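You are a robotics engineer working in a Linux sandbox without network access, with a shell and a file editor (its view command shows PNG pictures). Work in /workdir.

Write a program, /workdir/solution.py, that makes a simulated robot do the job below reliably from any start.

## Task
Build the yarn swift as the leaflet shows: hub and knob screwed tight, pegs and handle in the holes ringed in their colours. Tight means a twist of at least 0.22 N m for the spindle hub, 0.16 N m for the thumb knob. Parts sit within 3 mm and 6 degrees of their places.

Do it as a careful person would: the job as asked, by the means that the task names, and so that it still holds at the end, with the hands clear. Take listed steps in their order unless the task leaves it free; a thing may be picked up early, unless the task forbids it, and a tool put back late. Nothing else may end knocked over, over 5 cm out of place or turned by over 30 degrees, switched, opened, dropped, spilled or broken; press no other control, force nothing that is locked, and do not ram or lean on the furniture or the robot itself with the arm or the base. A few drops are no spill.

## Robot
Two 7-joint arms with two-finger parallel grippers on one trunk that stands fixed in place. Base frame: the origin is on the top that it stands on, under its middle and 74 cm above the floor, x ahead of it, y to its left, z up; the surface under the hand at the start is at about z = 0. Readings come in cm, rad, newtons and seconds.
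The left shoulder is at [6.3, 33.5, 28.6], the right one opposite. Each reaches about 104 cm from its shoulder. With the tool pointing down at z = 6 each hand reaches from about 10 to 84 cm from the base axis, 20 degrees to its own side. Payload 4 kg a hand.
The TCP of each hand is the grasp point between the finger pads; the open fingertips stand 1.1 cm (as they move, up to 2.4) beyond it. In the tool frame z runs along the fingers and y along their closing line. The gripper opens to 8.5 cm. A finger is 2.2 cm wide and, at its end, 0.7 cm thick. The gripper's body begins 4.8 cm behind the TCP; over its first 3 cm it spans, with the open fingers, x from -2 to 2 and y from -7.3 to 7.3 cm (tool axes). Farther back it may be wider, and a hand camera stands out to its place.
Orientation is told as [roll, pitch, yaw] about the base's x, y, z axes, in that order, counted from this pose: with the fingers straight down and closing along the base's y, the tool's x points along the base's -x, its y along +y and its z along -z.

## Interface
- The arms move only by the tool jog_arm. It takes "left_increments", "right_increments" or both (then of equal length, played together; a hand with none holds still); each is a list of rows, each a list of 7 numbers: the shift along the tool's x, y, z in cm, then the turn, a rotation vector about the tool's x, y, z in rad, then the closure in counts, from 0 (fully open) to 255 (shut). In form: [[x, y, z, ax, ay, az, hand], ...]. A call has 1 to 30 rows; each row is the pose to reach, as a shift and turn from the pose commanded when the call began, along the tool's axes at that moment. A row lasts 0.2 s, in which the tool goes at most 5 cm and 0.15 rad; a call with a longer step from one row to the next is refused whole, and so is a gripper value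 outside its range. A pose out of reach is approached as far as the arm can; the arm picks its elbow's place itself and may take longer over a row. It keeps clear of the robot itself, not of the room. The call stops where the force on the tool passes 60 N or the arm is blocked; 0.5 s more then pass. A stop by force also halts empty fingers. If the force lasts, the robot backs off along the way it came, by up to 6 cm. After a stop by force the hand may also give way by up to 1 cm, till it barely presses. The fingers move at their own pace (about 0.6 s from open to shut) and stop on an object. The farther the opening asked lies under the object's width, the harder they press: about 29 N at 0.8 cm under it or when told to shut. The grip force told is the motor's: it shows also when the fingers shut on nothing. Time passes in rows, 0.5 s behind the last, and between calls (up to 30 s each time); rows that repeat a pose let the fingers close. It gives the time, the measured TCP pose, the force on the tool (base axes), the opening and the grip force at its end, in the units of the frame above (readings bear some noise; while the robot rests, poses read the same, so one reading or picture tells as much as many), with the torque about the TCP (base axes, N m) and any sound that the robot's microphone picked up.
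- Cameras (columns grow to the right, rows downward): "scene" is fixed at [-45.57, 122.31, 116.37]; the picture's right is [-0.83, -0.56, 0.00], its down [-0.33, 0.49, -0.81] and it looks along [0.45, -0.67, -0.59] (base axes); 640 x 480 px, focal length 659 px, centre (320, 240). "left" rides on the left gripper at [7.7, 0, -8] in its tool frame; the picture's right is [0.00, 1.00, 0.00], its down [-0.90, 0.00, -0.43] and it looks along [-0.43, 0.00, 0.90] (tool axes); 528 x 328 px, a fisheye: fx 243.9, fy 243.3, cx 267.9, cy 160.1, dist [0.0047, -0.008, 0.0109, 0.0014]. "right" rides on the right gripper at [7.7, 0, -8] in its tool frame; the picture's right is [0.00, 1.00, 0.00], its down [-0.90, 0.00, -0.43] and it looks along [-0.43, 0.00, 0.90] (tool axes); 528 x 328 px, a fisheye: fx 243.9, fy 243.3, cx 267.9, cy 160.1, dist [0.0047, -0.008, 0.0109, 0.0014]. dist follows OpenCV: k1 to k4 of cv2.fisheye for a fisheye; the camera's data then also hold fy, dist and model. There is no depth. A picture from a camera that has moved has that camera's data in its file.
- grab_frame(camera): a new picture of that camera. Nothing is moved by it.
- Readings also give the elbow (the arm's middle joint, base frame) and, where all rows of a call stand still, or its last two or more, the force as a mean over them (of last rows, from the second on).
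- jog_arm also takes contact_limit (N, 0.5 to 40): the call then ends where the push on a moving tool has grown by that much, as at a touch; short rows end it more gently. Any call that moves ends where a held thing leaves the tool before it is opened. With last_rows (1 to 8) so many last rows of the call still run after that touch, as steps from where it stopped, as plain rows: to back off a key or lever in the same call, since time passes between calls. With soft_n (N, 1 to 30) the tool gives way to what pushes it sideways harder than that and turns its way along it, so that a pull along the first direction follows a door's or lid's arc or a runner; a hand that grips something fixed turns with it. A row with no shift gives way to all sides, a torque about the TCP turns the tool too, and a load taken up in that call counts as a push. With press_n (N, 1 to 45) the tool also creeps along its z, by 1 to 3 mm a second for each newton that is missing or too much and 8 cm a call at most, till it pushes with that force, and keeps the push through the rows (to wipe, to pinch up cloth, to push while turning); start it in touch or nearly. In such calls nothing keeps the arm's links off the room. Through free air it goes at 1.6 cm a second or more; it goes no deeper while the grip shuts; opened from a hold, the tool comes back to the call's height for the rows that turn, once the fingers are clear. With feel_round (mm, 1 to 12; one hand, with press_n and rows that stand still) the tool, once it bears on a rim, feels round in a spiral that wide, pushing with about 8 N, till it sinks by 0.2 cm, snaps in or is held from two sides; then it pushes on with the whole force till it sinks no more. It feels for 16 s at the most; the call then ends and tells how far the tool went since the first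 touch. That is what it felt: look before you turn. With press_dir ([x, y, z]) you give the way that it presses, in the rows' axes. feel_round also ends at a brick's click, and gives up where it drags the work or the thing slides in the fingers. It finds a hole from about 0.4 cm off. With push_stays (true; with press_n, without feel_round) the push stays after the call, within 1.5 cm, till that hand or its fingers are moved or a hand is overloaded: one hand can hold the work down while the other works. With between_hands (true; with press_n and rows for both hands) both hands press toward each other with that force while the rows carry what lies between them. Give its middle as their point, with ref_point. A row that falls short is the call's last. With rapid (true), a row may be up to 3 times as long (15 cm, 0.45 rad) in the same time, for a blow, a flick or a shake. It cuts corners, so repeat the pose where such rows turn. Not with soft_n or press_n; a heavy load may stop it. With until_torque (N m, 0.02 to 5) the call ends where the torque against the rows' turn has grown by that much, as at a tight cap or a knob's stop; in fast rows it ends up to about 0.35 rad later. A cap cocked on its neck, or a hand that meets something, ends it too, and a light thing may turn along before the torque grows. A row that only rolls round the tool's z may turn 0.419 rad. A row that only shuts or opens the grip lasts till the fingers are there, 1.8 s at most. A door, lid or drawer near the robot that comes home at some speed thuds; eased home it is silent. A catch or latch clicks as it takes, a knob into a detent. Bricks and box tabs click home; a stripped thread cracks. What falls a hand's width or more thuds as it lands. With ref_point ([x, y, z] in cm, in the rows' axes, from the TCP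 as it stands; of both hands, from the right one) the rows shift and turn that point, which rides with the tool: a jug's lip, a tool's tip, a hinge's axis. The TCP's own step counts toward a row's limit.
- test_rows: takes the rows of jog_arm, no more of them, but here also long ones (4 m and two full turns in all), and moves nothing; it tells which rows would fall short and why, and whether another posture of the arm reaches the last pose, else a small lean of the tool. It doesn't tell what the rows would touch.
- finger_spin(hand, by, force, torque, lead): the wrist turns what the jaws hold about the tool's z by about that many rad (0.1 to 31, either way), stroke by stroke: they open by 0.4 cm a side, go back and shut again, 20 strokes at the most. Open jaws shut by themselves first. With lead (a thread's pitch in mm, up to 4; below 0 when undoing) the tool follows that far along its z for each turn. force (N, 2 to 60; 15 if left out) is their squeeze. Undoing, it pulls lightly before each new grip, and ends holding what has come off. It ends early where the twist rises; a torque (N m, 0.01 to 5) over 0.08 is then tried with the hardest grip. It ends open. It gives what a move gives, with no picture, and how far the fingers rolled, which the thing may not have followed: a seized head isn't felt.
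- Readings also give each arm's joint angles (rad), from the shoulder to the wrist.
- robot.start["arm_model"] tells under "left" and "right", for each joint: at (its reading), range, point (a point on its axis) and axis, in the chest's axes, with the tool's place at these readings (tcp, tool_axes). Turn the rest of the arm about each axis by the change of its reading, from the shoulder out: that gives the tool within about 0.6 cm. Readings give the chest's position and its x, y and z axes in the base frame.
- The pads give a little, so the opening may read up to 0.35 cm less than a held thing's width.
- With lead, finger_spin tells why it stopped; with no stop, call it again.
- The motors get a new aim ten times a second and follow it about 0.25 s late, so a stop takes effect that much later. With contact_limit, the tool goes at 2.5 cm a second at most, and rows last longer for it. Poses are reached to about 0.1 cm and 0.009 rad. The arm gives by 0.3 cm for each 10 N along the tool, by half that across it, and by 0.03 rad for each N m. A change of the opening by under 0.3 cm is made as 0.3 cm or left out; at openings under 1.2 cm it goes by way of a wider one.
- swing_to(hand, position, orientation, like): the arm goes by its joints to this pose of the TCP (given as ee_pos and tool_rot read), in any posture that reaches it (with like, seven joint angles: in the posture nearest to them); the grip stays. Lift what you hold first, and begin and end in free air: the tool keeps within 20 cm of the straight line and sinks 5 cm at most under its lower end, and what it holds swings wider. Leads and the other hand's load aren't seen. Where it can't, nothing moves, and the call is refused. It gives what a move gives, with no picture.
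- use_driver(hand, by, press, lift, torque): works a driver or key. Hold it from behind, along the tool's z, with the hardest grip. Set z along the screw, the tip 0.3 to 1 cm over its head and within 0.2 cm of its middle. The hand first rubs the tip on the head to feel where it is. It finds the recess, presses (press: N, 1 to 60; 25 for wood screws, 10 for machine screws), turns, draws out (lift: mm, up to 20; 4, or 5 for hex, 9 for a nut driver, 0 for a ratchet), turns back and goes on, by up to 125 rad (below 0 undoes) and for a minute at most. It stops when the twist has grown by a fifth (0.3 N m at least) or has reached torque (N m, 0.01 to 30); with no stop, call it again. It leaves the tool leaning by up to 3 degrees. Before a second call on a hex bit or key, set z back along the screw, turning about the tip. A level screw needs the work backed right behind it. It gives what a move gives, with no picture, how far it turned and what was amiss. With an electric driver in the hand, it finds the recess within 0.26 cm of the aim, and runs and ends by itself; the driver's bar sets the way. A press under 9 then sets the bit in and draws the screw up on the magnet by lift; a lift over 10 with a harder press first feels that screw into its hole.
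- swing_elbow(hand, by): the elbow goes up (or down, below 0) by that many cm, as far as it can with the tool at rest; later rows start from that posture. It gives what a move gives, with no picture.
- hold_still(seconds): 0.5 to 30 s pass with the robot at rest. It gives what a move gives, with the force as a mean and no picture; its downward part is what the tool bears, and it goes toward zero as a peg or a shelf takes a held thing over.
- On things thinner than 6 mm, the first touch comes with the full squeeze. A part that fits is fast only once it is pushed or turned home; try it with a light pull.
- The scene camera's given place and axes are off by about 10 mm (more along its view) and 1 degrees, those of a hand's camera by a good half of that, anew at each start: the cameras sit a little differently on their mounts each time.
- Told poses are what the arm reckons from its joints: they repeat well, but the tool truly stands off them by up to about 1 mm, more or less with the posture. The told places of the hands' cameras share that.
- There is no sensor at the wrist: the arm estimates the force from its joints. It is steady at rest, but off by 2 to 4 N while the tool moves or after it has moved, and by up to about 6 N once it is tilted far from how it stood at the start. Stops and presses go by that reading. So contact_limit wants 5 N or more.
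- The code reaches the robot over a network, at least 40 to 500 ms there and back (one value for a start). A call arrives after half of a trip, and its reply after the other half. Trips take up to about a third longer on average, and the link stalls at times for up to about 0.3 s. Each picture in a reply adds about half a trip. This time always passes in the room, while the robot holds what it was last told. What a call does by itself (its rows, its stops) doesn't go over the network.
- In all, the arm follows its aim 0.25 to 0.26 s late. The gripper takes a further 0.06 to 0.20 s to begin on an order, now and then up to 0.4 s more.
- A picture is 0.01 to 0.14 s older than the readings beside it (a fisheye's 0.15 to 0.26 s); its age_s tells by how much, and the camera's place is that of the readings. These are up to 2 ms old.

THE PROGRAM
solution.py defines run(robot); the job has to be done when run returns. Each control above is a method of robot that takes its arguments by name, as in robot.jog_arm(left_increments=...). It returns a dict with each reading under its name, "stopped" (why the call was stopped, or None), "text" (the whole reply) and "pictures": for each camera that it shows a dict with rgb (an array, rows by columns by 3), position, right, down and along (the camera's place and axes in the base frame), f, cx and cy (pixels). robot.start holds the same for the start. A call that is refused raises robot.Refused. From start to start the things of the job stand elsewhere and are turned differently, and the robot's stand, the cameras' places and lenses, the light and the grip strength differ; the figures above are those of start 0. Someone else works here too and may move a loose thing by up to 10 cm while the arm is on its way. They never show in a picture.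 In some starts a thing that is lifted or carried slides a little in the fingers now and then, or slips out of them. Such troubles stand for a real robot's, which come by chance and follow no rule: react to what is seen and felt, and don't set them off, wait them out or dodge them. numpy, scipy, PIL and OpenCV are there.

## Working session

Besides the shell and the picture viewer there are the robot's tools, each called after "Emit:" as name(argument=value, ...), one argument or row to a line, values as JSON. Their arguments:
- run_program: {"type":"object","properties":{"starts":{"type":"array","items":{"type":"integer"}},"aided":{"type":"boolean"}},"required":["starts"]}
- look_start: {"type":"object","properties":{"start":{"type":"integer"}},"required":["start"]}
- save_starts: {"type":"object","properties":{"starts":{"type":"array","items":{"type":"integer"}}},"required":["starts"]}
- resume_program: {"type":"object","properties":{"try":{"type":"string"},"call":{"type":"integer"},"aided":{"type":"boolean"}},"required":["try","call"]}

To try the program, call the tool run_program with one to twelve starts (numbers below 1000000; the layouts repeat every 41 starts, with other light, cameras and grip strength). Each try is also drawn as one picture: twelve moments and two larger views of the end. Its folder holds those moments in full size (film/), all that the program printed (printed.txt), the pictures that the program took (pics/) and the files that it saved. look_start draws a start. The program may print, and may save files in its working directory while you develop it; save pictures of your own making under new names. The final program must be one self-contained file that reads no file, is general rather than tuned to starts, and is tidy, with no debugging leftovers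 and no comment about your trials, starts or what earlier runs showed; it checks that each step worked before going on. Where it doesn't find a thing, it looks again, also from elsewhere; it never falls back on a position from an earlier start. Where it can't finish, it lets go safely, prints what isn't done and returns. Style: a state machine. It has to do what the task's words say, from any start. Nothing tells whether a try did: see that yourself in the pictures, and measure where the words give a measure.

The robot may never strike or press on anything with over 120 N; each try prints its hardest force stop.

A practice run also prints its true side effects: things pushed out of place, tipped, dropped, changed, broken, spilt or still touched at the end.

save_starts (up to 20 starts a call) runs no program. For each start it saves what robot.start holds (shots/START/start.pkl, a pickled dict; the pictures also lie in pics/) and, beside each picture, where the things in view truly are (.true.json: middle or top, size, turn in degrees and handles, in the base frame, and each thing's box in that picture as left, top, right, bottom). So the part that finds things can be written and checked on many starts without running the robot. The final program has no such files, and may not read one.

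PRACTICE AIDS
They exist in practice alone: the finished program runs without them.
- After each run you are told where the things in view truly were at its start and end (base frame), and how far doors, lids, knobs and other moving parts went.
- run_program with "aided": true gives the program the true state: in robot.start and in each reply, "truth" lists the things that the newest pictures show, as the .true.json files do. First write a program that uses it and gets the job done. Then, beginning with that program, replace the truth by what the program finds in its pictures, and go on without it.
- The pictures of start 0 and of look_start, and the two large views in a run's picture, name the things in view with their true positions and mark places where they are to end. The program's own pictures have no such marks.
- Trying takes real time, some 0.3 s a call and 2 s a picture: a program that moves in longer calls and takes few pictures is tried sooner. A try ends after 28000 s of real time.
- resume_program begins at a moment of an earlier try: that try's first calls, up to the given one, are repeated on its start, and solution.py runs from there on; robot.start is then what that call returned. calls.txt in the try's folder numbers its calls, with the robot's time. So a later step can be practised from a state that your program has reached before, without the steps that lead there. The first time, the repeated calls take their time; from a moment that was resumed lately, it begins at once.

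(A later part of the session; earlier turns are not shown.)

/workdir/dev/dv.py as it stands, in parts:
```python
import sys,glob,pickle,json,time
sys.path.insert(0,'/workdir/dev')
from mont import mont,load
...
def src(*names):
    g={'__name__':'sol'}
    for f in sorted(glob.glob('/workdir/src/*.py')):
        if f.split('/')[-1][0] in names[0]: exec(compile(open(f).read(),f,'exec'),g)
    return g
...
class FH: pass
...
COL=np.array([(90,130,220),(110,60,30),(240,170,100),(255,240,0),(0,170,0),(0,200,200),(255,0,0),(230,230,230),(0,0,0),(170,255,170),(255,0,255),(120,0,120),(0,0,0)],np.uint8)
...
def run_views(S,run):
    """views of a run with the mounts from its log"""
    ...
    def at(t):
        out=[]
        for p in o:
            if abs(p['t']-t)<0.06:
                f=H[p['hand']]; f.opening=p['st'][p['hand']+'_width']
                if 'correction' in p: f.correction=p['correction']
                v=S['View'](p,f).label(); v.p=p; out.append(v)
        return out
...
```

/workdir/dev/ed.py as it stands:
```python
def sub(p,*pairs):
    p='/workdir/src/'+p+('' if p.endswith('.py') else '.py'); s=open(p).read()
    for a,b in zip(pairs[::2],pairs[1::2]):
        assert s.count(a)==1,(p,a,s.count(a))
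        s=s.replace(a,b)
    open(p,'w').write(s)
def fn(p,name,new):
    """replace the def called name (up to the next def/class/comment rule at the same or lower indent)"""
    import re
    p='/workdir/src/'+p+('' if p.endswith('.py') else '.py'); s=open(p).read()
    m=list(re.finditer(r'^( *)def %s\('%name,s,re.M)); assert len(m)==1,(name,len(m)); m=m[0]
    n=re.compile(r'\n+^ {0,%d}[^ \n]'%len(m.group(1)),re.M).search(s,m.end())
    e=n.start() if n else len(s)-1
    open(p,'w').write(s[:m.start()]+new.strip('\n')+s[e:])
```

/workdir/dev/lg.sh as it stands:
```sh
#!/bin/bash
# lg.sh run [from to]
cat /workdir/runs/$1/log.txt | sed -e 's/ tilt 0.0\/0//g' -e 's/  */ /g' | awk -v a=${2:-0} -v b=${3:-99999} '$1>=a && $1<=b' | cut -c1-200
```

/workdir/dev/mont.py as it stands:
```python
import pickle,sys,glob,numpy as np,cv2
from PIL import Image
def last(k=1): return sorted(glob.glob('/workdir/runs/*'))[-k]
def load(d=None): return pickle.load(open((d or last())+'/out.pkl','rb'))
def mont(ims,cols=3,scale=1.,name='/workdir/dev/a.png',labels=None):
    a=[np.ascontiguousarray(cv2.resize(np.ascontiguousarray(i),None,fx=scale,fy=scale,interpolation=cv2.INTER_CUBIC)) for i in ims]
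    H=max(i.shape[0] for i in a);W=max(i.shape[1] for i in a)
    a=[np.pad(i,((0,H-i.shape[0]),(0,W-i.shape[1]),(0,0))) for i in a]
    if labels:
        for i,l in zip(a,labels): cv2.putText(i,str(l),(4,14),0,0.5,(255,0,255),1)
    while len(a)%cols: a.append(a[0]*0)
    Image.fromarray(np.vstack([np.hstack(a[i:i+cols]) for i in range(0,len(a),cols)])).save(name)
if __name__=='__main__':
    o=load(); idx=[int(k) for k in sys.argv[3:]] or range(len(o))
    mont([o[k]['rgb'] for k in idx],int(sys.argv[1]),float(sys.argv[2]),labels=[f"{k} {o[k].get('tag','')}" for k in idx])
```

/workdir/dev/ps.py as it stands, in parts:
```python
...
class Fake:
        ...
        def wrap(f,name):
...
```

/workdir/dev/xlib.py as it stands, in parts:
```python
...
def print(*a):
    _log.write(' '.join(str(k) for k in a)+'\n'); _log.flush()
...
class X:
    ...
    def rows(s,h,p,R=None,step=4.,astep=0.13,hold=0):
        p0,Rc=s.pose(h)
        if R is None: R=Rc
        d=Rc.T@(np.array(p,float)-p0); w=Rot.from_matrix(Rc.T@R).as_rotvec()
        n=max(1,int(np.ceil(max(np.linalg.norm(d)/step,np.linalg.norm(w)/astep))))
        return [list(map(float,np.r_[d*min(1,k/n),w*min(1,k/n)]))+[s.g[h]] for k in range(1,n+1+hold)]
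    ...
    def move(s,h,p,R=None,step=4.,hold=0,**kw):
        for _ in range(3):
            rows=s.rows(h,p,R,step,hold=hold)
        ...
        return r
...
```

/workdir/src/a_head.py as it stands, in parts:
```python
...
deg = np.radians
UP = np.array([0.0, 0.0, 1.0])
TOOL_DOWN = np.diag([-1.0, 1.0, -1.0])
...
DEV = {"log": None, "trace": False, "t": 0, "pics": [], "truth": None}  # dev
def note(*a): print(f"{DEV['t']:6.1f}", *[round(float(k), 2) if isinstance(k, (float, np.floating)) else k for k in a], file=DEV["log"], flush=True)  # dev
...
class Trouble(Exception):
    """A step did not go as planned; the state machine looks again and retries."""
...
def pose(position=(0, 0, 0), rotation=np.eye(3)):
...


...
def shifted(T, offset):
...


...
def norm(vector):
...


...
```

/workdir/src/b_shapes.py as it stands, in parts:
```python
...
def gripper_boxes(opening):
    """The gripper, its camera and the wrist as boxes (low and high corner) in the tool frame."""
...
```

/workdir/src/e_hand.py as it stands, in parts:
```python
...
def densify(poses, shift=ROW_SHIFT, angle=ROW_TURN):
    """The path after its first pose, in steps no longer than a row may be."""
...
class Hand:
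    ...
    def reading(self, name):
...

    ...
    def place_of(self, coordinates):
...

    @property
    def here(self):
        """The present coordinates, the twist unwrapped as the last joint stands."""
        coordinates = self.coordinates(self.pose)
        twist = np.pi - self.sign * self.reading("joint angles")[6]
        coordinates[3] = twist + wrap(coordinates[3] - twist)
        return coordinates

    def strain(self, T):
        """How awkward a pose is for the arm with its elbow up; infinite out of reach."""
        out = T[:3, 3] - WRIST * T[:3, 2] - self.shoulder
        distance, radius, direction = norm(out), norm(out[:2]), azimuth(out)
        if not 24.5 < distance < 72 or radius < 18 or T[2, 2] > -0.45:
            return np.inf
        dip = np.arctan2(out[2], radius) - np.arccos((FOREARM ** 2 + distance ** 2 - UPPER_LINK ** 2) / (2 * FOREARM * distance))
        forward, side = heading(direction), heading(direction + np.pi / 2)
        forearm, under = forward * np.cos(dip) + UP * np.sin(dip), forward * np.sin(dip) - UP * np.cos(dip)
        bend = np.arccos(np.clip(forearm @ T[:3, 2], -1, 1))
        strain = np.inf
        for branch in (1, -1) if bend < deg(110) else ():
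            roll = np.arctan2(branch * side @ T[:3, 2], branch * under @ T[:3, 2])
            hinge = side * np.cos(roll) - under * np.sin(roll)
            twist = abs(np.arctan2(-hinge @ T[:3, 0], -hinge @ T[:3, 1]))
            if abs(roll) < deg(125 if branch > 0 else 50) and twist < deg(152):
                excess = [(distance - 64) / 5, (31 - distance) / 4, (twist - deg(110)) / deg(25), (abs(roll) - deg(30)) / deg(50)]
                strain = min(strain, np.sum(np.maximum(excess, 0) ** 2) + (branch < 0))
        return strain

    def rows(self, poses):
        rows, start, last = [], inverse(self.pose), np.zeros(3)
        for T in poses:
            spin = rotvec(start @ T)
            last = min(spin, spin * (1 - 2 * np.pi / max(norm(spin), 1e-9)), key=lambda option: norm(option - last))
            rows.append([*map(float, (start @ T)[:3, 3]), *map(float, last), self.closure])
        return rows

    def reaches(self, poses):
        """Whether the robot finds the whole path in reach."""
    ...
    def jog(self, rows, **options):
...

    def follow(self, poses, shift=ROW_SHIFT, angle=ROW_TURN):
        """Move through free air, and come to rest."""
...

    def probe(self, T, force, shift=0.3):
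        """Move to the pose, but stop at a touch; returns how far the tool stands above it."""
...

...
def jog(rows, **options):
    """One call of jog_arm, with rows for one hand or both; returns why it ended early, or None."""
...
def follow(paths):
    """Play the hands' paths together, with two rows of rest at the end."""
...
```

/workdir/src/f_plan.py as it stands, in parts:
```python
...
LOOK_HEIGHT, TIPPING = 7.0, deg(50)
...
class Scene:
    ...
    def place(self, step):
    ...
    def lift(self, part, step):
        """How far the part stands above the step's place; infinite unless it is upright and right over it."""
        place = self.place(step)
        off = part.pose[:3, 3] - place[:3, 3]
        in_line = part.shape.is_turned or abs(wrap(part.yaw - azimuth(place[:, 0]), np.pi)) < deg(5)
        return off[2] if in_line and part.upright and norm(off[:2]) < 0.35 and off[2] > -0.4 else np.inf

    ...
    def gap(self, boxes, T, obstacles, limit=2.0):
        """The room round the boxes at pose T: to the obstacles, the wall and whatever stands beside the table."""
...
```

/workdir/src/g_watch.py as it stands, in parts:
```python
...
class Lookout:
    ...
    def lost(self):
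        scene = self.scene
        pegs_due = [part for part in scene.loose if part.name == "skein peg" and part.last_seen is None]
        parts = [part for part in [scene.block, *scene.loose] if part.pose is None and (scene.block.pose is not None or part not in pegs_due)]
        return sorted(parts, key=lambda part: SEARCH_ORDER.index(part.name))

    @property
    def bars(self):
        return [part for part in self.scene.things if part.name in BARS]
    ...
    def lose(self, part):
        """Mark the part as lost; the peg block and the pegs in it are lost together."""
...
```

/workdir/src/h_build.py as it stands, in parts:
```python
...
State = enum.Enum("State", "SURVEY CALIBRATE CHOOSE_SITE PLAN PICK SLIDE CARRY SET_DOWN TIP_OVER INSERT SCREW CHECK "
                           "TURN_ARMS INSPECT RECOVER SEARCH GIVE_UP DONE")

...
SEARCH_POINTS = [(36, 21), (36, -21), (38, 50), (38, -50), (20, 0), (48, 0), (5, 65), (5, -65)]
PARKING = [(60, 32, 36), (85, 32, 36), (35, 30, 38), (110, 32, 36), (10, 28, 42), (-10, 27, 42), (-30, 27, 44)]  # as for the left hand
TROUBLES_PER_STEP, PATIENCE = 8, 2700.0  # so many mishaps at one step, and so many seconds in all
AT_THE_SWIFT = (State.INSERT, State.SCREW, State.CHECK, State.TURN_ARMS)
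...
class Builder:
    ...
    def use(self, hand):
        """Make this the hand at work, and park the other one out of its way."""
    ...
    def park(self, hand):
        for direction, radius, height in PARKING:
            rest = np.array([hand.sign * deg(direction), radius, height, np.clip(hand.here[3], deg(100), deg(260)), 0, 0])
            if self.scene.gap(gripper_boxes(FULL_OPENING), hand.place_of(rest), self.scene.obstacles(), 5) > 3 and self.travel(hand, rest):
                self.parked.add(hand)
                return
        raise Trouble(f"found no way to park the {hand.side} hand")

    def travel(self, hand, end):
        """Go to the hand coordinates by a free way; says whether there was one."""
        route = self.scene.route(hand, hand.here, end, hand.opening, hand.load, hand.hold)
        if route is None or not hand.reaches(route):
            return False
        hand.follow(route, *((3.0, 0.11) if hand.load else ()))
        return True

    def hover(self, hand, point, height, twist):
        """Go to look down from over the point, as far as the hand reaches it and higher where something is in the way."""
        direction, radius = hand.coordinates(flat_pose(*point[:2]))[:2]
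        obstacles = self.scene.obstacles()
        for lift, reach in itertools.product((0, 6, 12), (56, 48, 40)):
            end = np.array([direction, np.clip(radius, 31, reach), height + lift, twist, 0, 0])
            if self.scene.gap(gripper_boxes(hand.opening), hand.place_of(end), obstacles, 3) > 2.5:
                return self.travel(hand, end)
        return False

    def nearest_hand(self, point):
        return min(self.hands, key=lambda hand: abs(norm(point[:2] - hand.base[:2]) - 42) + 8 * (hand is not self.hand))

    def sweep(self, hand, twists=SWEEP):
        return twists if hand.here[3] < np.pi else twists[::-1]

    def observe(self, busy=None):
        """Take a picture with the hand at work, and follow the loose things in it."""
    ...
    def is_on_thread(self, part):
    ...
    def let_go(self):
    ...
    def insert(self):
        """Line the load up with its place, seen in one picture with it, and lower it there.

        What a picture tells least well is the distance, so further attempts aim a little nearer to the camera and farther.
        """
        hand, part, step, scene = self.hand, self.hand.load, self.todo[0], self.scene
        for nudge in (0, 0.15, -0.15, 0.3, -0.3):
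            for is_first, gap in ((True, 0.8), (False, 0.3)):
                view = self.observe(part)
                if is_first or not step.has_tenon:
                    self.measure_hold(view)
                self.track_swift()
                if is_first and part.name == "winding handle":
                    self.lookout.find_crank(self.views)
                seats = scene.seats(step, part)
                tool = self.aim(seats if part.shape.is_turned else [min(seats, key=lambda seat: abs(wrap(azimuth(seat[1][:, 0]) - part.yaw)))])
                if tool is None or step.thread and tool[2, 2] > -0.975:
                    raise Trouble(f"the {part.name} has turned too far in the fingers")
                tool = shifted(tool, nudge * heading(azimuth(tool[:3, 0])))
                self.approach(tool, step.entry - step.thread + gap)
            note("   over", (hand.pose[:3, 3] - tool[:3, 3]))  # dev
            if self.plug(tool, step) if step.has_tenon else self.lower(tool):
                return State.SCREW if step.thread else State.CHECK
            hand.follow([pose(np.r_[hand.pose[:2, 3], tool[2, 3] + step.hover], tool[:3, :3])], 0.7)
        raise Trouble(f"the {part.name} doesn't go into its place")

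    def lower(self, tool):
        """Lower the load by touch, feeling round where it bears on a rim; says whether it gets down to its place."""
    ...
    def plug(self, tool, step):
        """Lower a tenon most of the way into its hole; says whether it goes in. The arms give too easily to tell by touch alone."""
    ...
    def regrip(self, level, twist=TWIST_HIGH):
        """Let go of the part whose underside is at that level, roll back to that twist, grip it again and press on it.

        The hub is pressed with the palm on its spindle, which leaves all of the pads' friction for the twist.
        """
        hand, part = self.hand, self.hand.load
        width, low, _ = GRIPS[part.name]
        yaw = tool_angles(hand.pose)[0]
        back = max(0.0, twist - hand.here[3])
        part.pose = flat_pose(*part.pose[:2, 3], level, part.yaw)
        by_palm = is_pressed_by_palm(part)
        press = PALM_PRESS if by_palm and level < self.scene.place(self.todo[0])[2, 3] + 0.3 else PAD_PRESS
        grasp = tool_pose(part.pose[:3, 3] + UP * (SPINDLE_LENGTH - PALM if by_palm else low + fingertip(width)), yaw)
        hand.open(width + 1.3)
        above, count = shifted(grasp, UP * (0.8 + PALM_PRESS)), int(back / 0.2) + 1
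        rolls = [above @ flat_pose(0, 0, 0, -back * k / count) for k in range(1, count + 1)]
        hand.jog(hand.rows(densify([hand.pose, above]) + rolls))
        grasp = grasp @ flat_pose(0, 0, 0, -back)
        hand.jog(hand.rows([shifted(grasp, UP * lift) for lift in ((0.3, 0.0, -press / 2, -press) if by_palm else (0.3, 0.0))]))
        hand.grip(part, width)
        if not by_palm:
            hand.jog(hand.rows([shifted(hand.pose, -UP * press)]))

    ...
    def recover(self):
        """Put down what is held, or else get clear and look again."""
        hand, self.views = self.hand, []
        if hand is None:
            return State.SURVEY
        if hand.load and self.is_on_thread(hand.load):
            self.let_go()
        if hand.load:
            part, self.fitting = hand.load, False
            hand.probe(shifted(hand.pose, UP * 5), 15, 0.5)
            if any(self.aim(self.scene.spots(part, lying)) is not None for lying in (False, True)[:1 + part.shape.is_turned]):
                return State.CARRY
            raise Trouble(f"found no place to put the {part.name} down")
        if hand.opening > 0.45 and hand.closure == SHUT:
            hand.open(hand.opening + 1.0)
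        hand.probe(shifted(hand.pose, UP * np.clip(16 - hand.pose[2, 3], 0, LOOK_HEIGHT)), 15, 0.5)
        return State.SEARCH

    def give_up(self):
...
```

View /workdir/runs/031_start0/film.png

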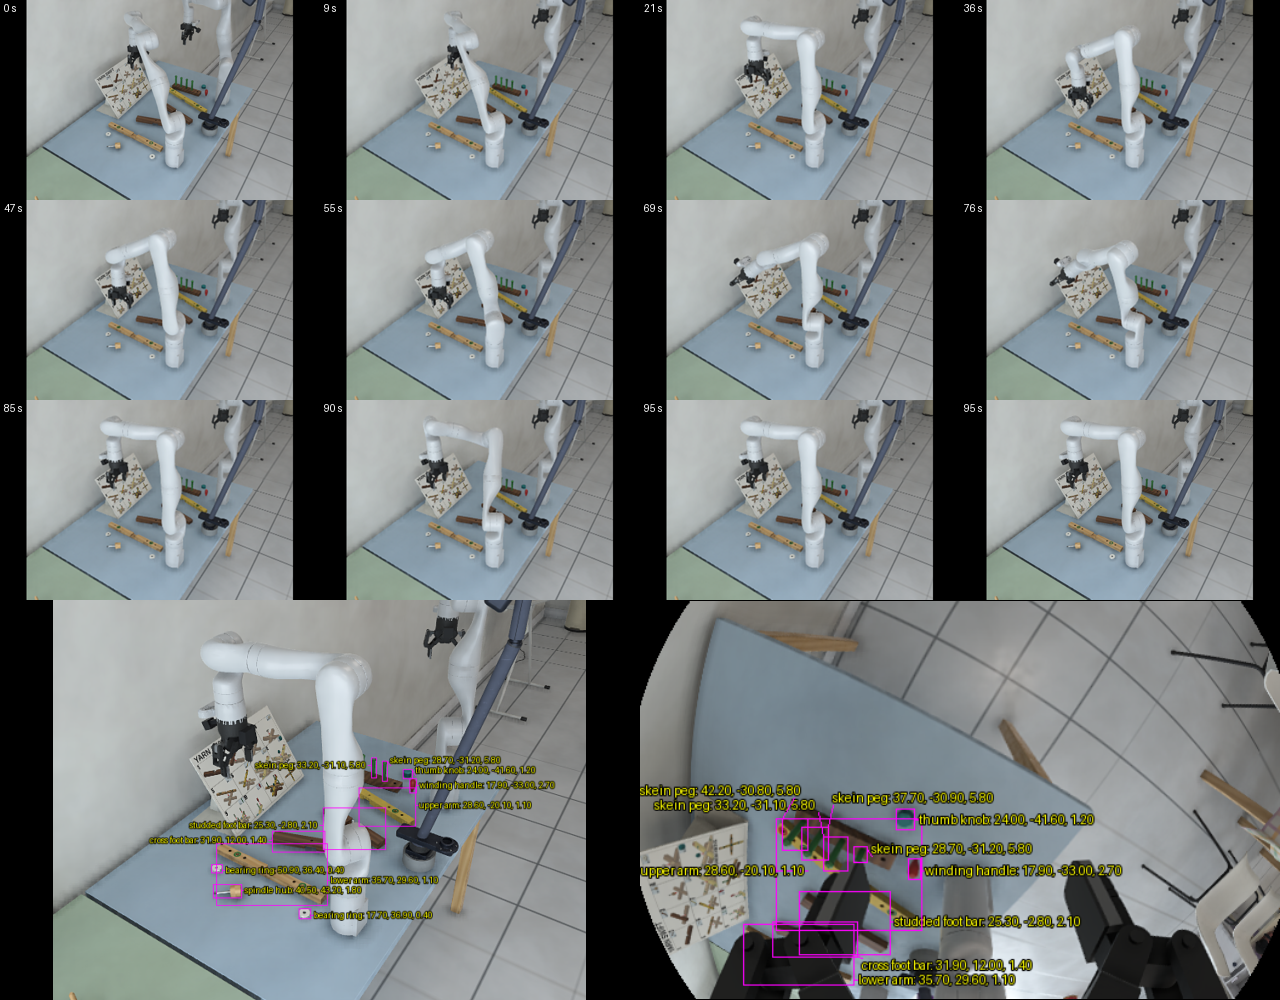

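```bash
cd /workdir/dev; cat > /tmp/e.py <<'EOF'
import sys; sys.path.insert(0,'/workdir/dev')
from ed import *
fn('e_hand','here','''
    def here(self):
        """The present coordinates, the twist unwrapped as the last joint stands unless the forearm is rolled over."""
        coordinates, joints = self.coordinates(self.pose), self.reading("joint angles")
        twist = np.pi - self.sign * joints[6] * (abs(joints[4]) < np.pi / 2)
        coordinates[3] = twist + wrap(coordinates[3] - twist)
        return coordinates

    @property
    def is_tangled(self):
        """Whether the shoulder or the wrist has gone over into a mirror posture, in which joints soon meet their ends."""
        joints = self.reading("joint angles")
        return abs(joints[2]) > 1.5 or abs(joints[4]) > 1.5 or joints[5] < 0

    def raise_elbow(self):
        """Bring the elbow back up if it has drifted to a side."""
        joints = self.reading("joint angles")
        if abs(joints[2]) > 0.7 and abs(joints[1]) > 0.12:
            self.readings.update(self.robot.swing_elbow(hand=self.side, by=40))
            note("   elbow", self.side, joints, self.reading("joint angles"), self.readings["time_s"] - DEV["t"]); DEV["t"] = self.readings["time_s"]  # dev

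    def swing(self, coordinates):
        """Go there by the joints, ending in the plain posture; says whether the robot finds a way."""
        T = self.place_of(coordinates)
        plain = [-self.sign * coordinates[0], 0.3, 0, 1.9, 0, 0.6, self.sign * (np.pi - coordinates[3])]
        angles = Rotation.from_matrix(T[:3, :3] @ TOOL_DOWN).as_euler("xyz")
        before = self.reading("joint angles")  # dev
        try:
            self.readings.update(self.robot.swing_to(hand=self.side, position=T[:3, 3].tolist(), orientation=angles.tolist(),
                                                     like=list(map(float, plain))))
        except self.robot.Refused:
            note("   swing refused", before)  # dev
            return False
        note("   swing", self.side, before, self.reading("joint angles"), self.readings["time_s"] - DEV["t"], self.readings["stopped"]); DEV["t"] = self.readings["time_s"]  # dev
        return True
''')
sub('f_plan','norm(off[:2]) < 0.35 and off[2] > -0.4','norm(off[:2]) < 1.0 and off[2] > -1.0')
sub('h_build','''"TURN_ARMS INSPECT RECOVER SEARCH GIVE_UP DONE")''','''"TURN_ARMS INSPECT UNTANGLE RECOVER SEARCH GIVE_UP DONE")''',
'''PARKING = [(60, 32, 36), (85, 32, 36), (35, 30, 38), (110, 32, 36), (10, 28, 42), (-10, 27, 42), (-30, 27, 44)]  # as for the left hand
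''','''# Direction in degrees, radius and height about the arm's base, as for the left hand.
PARKING = [(60, 40, 34), (85, 40, 34), (60, 32, 36), (35, 30, 38), (110, 32, 36), (10, 28, 42), (-10, 27, 42), (-30, 27, 44)]
''',
'''        hand.follow(route, *((3.0, 0.11) if hand.load else ()))
        return True
''','''        hand.follow(route, *((3.0, 0.11) if hand.load else ()))
        hand.raise_elbow()
        return True

    def untangle(self):
        """Bring the arm back into its plain posture, with the tool held out in line with the forearm, where that moves it least."""
        scene, hand = self.scene, max(self.hands, key=lambda hand: (hand.is_tangled, hand is self.hand))
        self.use(hand)
        side, obstacles = np.sign(np.pi - hand.here[3]), scene.obstacles()
        places = [np.array([hand.sign * direction, 52, 36, np.pi - side * np.pi / 2, 0, -side * deg(42)]) for direction in deg(np.arange(-60, 81, 20))]
        places.sort(key=lambda place: abs(place[0] - hand.here[0]))
        places = [place for place in places if scene.gap(gripper_boxes(hand.opening), hand.place_of(place), obstacles, 6) > 5][:3]
        if any(self.travel(hand, place) for place in places):
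            places = [hand.here] * int(hand.is_tangled)
        else:
            hand.probe(shifted(hand.pose, UP * (32 - hand.pose[2, 3])), 15, 0.5)
        if hand.is_tangled and (hand.pose[2, 3] < 22 or not any(map(hand.swing, places)) or hand.is_tangled):
            raise Trouble(f"found no way to untangle the {hand.side} arm")
        return State.SEARCH
''',
'''            rest = np.array([hand.sign * deg(direction), radius, height, np.clip(hand.here[3], deg(100), deg(260)), 0, 0])
''','''            rest = np.array([hand.sign * deg(direction), radius, height, deg(115 if hand.here[3] < np.pi else 245), 0, 0])
''',
'''        scene = self.scene
        if self.missing or self.swift_lost:
            return State.SEARCH
        if not self.todo:
''','''        scene = self.scene
        if any(hand.is_tangled for hand in self.hands):
            return State.UNTANGLE
        if self.missing or self.swift_lost:
            return State.SEARCH
        if not self.todo:
''',
'''            if self.plug(tool, step) if step.has_tenon else self.lower(tool):
''','''            if self.plug(tool, step) if step.has_tenon else self.lower(tool):
                self.move = self.move._replace(lifted=False)
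''',
'''        hand.jog(hand.rows(densify([hand.pose, above]) + rolls))
''','''        if hand.jog(hand.rows(densify([hand.pose, above]) + rolls)):
            raise Trouble("the hand can't roll back")
        hand.raise_elbow()
''',
'''        if hand.load and self.is_on_thread(hand.load):
            self.let_go()
        if hand.load:
''','''        hand.raise_elbow()
        if hand.load and not self.move.lifted:
            part = hand.load
            self.let_go()
            part.lose()
        if hand.load:
''',
'''        hand.probe(shifted(hand.pose, UP * np.clip(16 - hand.pose[2, 3], 0, LOOK_HEIGHT)), 15, 0.5)
        return State.SEARCH
''','''        hand.probe(shifted(hand.pose, UP * np.clip(16 - hand.pose[2, 3], 0, LOOK_HEIGHT)), 15, 0.5)
        return State.UNTANGLE if hand.is_tangled and self.scene.table is not None else State.SEARCH
''')
EOF
python3 /tmp/e.py; python3 - <<'EOF'
from dv import *
S=src('abcde')
for side in(1,-1):
    T=S['tool_pose']((0,0,0),np.pi-side*np.pi/2,0,-side*np.radians(42)); print(side,T[:3,2])
EOF
cd ..; dev/lg.sh 030_start2 | grep -B14 -A22 "found no way to take" | cut -c1-170
```

```text
1 [ 0.67 -0.   -0.74]
-1 [ 0.67 -0.   -0.74]
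 604.7 try bearing ring right 0.8 from [ 1.52 49.09 2.45 4.77 0. 0. ] to [ 1.23 41.44 2.45 5.06 0. 0. ] open 4.9 True True
 604.7 test_rows right hand would fall short: row 8, 9, 10, 11, 12, 13, 14, 15, 16, 17, 18, 19, 20, 21, 22, 23, 24, 25, 26, 27, 28, 29, 30 (row 8: joint 1 at its end (1 i
 604.7 try bearing ring right 0.81 from [ 1.52 49.09 2.45 3.46 0. 0. ] to [ 1.35 35.9 2.45 3.1 0. 0. ] open 4.9 True True
 604.7 test_rows right hand would fall short: row 8, 9, 10, 11, 12, 13, 14, 15, 16, 17, 18, 19, 20, 21, 22, 23, 24, 25, 26, 27, 28, 29, 30 (row 8: joint 1 at its end (1 i
 604.7 try bearing ring right 0.81 from [ 1.52 49.09 2.45 3.46 0. 0. ] to [ 1.35 35.9 2.45 3.63 0. 0. ] open 4.9 True True
 604.7 test_rows right hand would fall short: row 8, 9, 10, 11, 12, 13, 14, 15, 16, 17, 18, 19, 20, 21, 22, 23, 24, 25, 26, 27, 28, 29, 30 (row 8: joint 1 at its end (1 i
 604.7 try bearing ring right 0.83 from [ 1.52 49.09 2.45 3.2 0. 0. ] to [ 1.35 35.9 2.45 2.84 0. 0. ] open 4.9 True True
 604.7 test_rows right hand would fall short: row 8, 9, 10, 11, 12, 13, 14, 15, 16, 17, 18, 19, 20, 21, 22, 23, 24, 25, 26, 27, 28, 29, 30 (row 8: joint 1 at its end (1 i
 604.7 try bearing ring right 0.83 from [ 1.52 49.09 2.45 5.03 0. 0. ] to [ 1.23 41.44 2.45 4.8 0. 0. ] open 4.9 True True
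 604.7 test_rows right hand would fall short: row 8, 9, 10, 11, 12, 13, 14, 15, 16, 17, 18, 19, 20, 21, 22, 23, 24, 25, 26, 27, 28, 29, 30 (row 8: joint 1 at its end (1 i
 604.7 try bearing ring right 0.86 from [ 1.52 49.09 2.45 3.2 0. 0. ] to [ 1.35 35.9 2.45 3.37 0. 0. ] open 4.9 True True
 604.7 test_rows right hand would fall short: row 8, 9, 10, 11, 12, 13, 14, 15, 16, 17, 18, 19, 20, 21, 22, 23, 24, 25, 26, 27, 28, 29, 30 (row 8: joint 1 at its end (1 i
 604.7 try bearing ring right 0.86 from [ 1.52 49.09 2.45 5.03 0. 0. ] to [ 1.35 35.9 2.45 4.15 0. 0. ] open 4.9 True True
 604.7 test_rows right hand would fall short: row 7, 8, 9, 10, 11, 12, 13, 14, 15, 16, 17, 18, 19, 20, 21, 22, 23, 24, 25, 26, 27, 28, 29, 30 (row 7: joint 1 at its end (
 604.7 TROUBLE PLAN found no way to take the bearing ring
 604.7 RECOVER bearing ring
 611.8 SEARCH bearing ring
 613.0 test_rows right hand would fall short: row 8, 9, 10, 11, 12, 13, 14, 15, 16, 17, 18, 19 (row 8: joint 1 at its end (1 is at the shoulder); short by 1.1 cm and 0.03
 613.0 test_rows right hand would fall short: row 9, 10, 11, 12, 13, 14, 15, 16, 17, 18, 19 (row 9: joint 1 at its end (1 is at the shoulder); short by 3.1 cm and 0.017 r
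 613.0 test_rows right hand would fall short: row 8, 9, 10, 11, 12, 13, 14, 15, 16, 17, 18, 19 (row 8: joint 1 at its end (1 is at the shoulder); short by 1.1 cm and 0.03
 631.5 find fallen bearing ring 0 0.89 [ 8.55 16.05 0.4 ] [bearing [-0.15 -0.05 0. ] ]
 631.5 settle bearing ring [0.91]
 631.5 settled [ 8.51 16.03 0.4 ] [0. 0. 1.] [bearing [-0.19 -0.07 -0. ] ]
 631.5 PLAN bearing ring
 631.5 saved, call 389 real 1255.41
 635.9 try bearing ring right 1.51 from [ 1.52 49.09 2.45 4.24 0. 0. ] to [ 0.45 36.29 11.15 4.26 0. 0. ] open 4.9 True True
 635.9 PICK bearing ring
 650.3 confirm bearing ring matched 0.97 like 1.0 sight 1.0 moved [0.26 0.07] [bearing [ 0.06 -0. -0. ] ]
 654.6 grasp off [-0.02 -0.06 0.01]
 657.8 CARRY bearing ring
 665.5 INSERT bearing ring
 665.5 hold 1.53 1.53 slid [0.08 0.03 0.01] 0.01 [bearing [ 0.05 0.04 -0.01] ]
 665.5 swift matched 0.94 like 0.91 [studded [ 0.06 -0.04 -0.05] y0.7] [lower [ 0.07 0.1 -0. ] y-0.4] [upper [-0.04 0.09 -0. ] y-0.3]
 667.3 hold 1.72 1.72 slid [ 0.01 0.01 -0.03] -0.31 [bearing [0.05 0.09 0.05] tilt 0.3/0]
 667.3 swift matched 0.94 like 0.93 [studded [ 0.08 -0.08 -0.05] y0.6] [lower [ 0.09 0.07 -0. ] y-0.4] [upper [-0.01 0.05 -0. ] y-0.3]
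 669.0 over [0.06 0.13 2.25]
 670.3 lowered 1.81 [-1.9 -1.2 1.9]
```

```bash
cd /workdir; dev/lg.sh 030_start10 | grep -B16 -A14 "isn't in its place" | cut -c1-190;  dev/lg.sh 030_start10 | sed -n '/INSERT winding/,$p' | grep -v "hold\|saved" | cut -c1-200 | head -64
```

```text
 828.6 PLAN skein peg
 828.6 saved, call 461 real 1681.23
 833.6 try skein peg left 1.3 from [-1.33 67.29 7.31 3.43 0.26 0. ] to [-0.96 30.19 13.61 4.1 0.26 0. ] open 3.15 True True
 833.6 PICK skein peg
 847.1 confirm skein peg matched 1.0 like 0.85 sight 0.52 moved [ 0.06 -0.11] [skein [ 0. -0.12 0. ] ]
 851.3 grasp off [ 0.03 0.07 -0. ]
 853.8 CARRY skein peg
 861.5 INSERT skein peg
 861.5 hold 1.32 1.33 slid [-0.88 0.02 0.74] 5.62 [skein [-0.55 -0.01 -1. ] tilt 5.5/0]
 861.5 swift matched 0.89 like 0.89 [studded [-0. -0.07 -0.05] y-1.1] [lower [-0.1 -0.05 0. ] y-0.2] [upper [-0.06 -0.04 0. ] y0.1]
 863.8 swift matched 0.93 like 0.88 [studded [-0. -0.09 -0.05] y-0.5] [lower [-0.1 -0.05 -0. ] y-0.2] [upper [-0.05 -0.05 0. ] y0.0]
 865.4 over [-0.03 -0.06 1.6 ]
 867.4 plugged -0.03 sag 0.08 [-0.1 3.4 1.4] [skein [-0.66 0.02 -0.89] tilt 0.4/6]
 867.4 CHECK skein peg
 870.4 swift matched 0.89 like 0.86 [studded [ 0. -0.06 -0.05] y-0.4] [lower [-0.08 -0.02 -0. ] y-0.2] [upper [-0.05 -0.02 0. ] y-0.4]
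 870.4 sits skein peg [ 0. 0. -0.] matched 0.03 like 0.06 0.57 [skein [-7.45 -4.73 11.3 ] tilt 0.1/88]
 870.4 TROUBLE CHECK the skein peg isn't in its place
 870.4 RECOVER skein peg
 871.4 SEARCH skein peg
 883.0 swift matched 0.93 like 0.93 [studded [ 0.01 -0.09 -0.05] y-0.6] [lower [-0.06 -0.06 -0. ] y-0.3] [upper [-0.05 -0.05 0. ] y-0.4]
 883.0 sits skein peg [ 0. 0. -0.01] matched 0.01 like 0.08 1.35 [skein [-7.46 -4.76 11.29] tilt 0.0/88]
 883.0 find fallen skein peg 0 0.8 [30.74 12.7 0.87] [skein [-0.06 -0.1 0.07] tilt 90.0/88]
 883.0 find fallen skein peg 2.4 0.0 False 
 883.0 find fallen skein peg 8.7 0.0 False 
 883.0 settle skein peg [0.79, 0.67]
 883.0 settled [30.74 12.7 0.87] [-1. -0. 0.] [skein [-0.06 -0.1 0.07] tilt 90.0/88]
 883.0 PLAN skein peg
 883.0 saved, call 496 real 1773.32
 892.0 try skein peg right 6.1 from [ 1.05 51.7 2.6 4.51 0.79 -0. ] to [ 1.21 44.68 13.33 4.61 -0.79 0. ] open 3.15 True True
 892.0 PICK skein peg
 902.2 confirm skein peg matched 0.98 like 0.83 sight 1.0 moved [0.04 0.18] [skein [-0.09 0. 0.07] tilt 90.0/88]
 973.7 INSERT winding handle
 973.7 swift matched 0.9 like 0.67 [studded [ 0.02 -0.09 -0.05] y-0.3] [lower [-0.06 -0.04 -0. ] y-0.6] [upper [-0.05 -0.05 -0. ] y-0.5]
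 973.7 crank 8.4
 976.0 swift matched 0.85 like 0.17 [studded [ 0. -0.01 -0.05] y-0.6] [lower [-0.07 0.04 -0. ] y-0.5] [upper [-0.07 0.04 -0. ] y-0.6]
 976.0 swift matched 0.85 like 0.17 [studded [ 0.01 -0.01 -0.05] y-0.6] [lower [-0.07 0.05 -0. ] y-0.5] [upper [-0.06 0.04 -0. ] y-0.6]
 978.0 over [ 0.08 -0.02 1.65]
 980.0 plugged 0.0 sag 0.59 [-1. -3.4 0.7] [winding [-0.03 0. 0. ] tilt 0.1/1]
 982.7 swift matched 0.91 like 0.65 [studded [ 0.02 0.01 -0.05] y-0.5] [lower [-0.06 -0.04 -0. ] y-0.8] [upper [-0.05 -0.04 -0. ] y-0.6]
 982.7 crank 8.4
 984.9 swift matched 0.86 like 0.47 [studded [ 0.04 0.01 -0.05] y-0.6] [lower [-0.03 -0.04 -0. ] y-0.9] [upper [-0.02 -0.05 0. ] y-0.7]
 986.5 over [0. 0.03 1.57]
 988.4 plugged 0.06 sag 0.55 [0.5 1.2 0. ] [winding [-0.04 -0.08 0.06] tilt 0.1/1]
 991.1 swift matched 0.91 like 0.68 [studded [-0.01 -0.01 -0.05] y-0.4] [lower [-0.08 -0.06 -0. ] y-0.1] [upper [-0.08 0.03 0. ] y-0.0]
 991.1 crank 8.4
 993.4 swift matched 0.89 like 0.18 [studded [-0.01 -0.04 -0.05] y-0.6] [lower [-0.08 -0.08 -0. ] y-0.1] [upper [-0.07 0.01 -0. ] y-0.1]
 995.0 over [0.02 0.01 1.56]
 997.0 plugged 0.14 sag 0.66 [-0.9 0.2 1.5] [winding [-0.09 -0.01 0.14] tilt 0.2/1]
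 999.7 swift matched 0.87 like 0.69 [studded [ 0. -0.02 -0.05] y-0.4] [lower [-0.07 -0.06 -0. ] y-0.4] [upper [-0.06 0.02 -0. ] y-0.2]
 999.7 crank 8.4
1001.9 swift matched 0.88 like 0.51 [studded [ 0.01 -0.02 -0.05] y-0.6] [lower [-0.06 -0.06 -0. ] y-0.4] [upper [-0.05 0.02 -0. ] y-0.3]
1003.5 over [-0.02 0.01 1.57]
1005.5 plugged 0.1 sag 0.65 [-1.2 -0.6 2.5] [winding [-0.01 -0.04 0.1 ] tilt 0.1/1]
1008.1 swift matched 0.88 like 0.63 [studded [ 0. -0.03 -0.05] y-0.4] [lower [-0.07 -0.07 -0. ] y-0.3] [upper [-0.06 0.01 -0. ] y-0.3]
1008.1 crank 8.4
1010.4 swift matched 0.88 like 0.53 [studded [ 0.04 -0.01 -0.05] y-0.7] [lower [-0.03 -0.05 -0. ] y-0.4] [upper [-0.02 0.03 -0. ] y-0.4]
1012.0 over [0.03 0.04 1.58]
1013.9 plugged 0.19 sag 0.72 [-1.9 -1.2 3. ] [winding [-0.08 -0.1 0.19] tilt 0.2/2]
1016.6 TROUBLE INSERT the winding handle doesn't go into its place
1016.6 RECOVER winding handle
1019.4 CARRY winding handle
1022.4 SET_DOWN winding handle
1026.0 set down 0.15
1029.0 confirm winding handle matched 1.0 like 0.85 sight 0.71 moved [-0.06 0.1 ] [winding [-0.09 0.06 -0.05] ]
1029.0 PLAN winding handle
1029.0 SEARCH winding handle
1041.2 swift matched 0.88 like 0.93 [studded [-0.04 0.02 -0.05] y-1.2] [lower [-0.1 -0.01 -0. ] y-0.6] [upper [-0.1 0.06 -0. ] y-0.7]
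1041.2 PLAN winding handle
1041.2 try winding handle right 0.26 from [ 0.46 38.05 5.09 4.77 -0. -0. ] to [ 0.43 24.93 12.49 4.8 -0. 0. ] open 4.0 True True
1041.2 PICK winding handle
1045.8 confirm winding handle matched 1.0 like 0.84 sight 0.7 moved [-0. 0.06] [winding [-0.09 0.12 -0.05] ]
1050.0 grasp off [-0.07 0. 0. ]
1052.7 CARRY winding handle
1056.3 INSERT winding handle
1056.3 swift matched 0.9 like 0.95 [studded [ 0.07 0.07 -0.05] y-0.3] [lower [ 0.01 0.04 -0. ] y-0.4] [upper [0.01 0.1 0. ] y-0.7]
1056.3 crank 8.4
1058.6 swift matched 0.85 like 0.94 [studded [ 0.06 0.1 -0.05] y-0.1] [lower [-0. 0.07 -0. ] y-0.4] [upper [-0. 0.13 0. ] y-0.7]
1060.2 over [-0.06 -0.01 1.57]
1062.1 plugged -0.03 sag 0.06 [-1.5 0.4 -1.5] [winding [-0.07 0.13 0.07] tilt 0.2/1]
1062.1 CHECK winding handle
1065.4 swift matched 0.93 like 0.95 [studded [ 0.04 0.06 -0.05] y-0.2] [lower [-0.03 0.03 -0. ] y-0.5] [upper [-0.03 0.1 -0. ] y-0.6]
1065.4 sits winding handle [ 0. 0. -0.09] matched 1.0 like 0.85 0.7 [winding [-0.09 0.05 -0.04] tilt 0.1/0]
1065.4 BUILT winding handle
1065.4 PLAN 
1065.4 INSPECT 
1074.3 swift matched 0.9 like 0.93 [studded [-0.03 0.02 -0.05] y-0.9] [lower [-0.09 -0.01 -0. ] y-0.5] [upper [-0.1 0.05 -0. ] y-0.6]
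1074.3 inspect skein peg 0.85 1.09
1074.3 inspect skein peg 0.85 0.72
1074.3 inspect skein peg 0.85 0.64
1074.3 inspect skein peg 0.77 1.01
1074.3 inspect winding handle 0.83 0.71
1074.3 askew -4.64
1074.3 TURN_ARMS 
1074.3 try lower arm right 0.76 from [ 1.09 31.67 9.2 2.22 0. 0. ] to [ 1.08 31.36 9.2 2.31 0. 0. ] open 4.8 True True
1078.6 swift matched 0.9 like 0.97 [studded [-0.01 -0.01 -0.05] y-1.0] [lower [-0.07 -0.04 -0. ] y-0.6] [upper [-0.07 0.02 -0. ] y-0.6]
```

```bash
cd /workdir/dev; cat v4.py; python3 - <<'EOF'
from dv import *
for p in load('/workdir/runs/030_start10'):
    if 860<p['t']<868 or 973<p['t']<990 or 1055<p['t']<1066: print(p['t'],end=' ')
EOF
```

```text
"""v4.py k r  run:t ... : zoom on the step's hole with the model drawn"""
from dv import *
S=src('abcdefg'); ims=[]; k=int(sys.argv[1]); r=int(sys.argv[2]); cache={}
for a in sys.argv[3:]:
  run,t=a.split(':')
  if run not in cache: cache[run]=run_views(S,run)
  o,H,at=cache[run]
  for v in at(float(t)):
    P=mparts(S,v.p); arm=[p for p in P if p.name=='upper arm'][0]; c=v.project(S['apply'](arm.pose,np.array([18.5,0,2.2]))).astype(int)
    x0,y0=np.clip(c[0]-r,0,528-2*r),np.clip(c[1]-r,0,328-2*r)
    im=cv2.resize(v.rgb.astype(np.uint8),None,fx=k,fy=k,interpolation=cv2.INTER_CUBIC); raw=im.copy()
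    an=np.linspace(0,6.28,40)
    for rad in(0.5,1.17):
        for q in ((v.project(S['apply'](arm.pose,np.c_[18.5+rad*np.cos(an),rad*np.sin(an),2.2+0*an]))+.5)*k).astype(int): cv2.circle(im,tuple(map(int,q)),1,(0,255,255),-1)
    ims+=[i[y0*k:(y0+2*r)*k,x0*k:(x0+2*r)*k] for i in (raw,im)]
mont(ims,4,1)
861.5 863.8 867.4 973.7 976.0 980.0 982.7 984.9 988.4 1056.3 1058.6 1062.1 1065.4 
```

```bash
cd /workdir/dev; python3 - <<'EOF'
from dv import *
S=src('abcdefg'); o,H,at=run_views(S,'030_start10'); ims=[]
for t in (861.5,973.7,976.0,1058.6):
    v=at(t)[0]; ims+=[v.rgb.astype(np.uint8),COL[v.labels]]
mont(ims,2,1.3)
EOF
```

```text
(no output)
```

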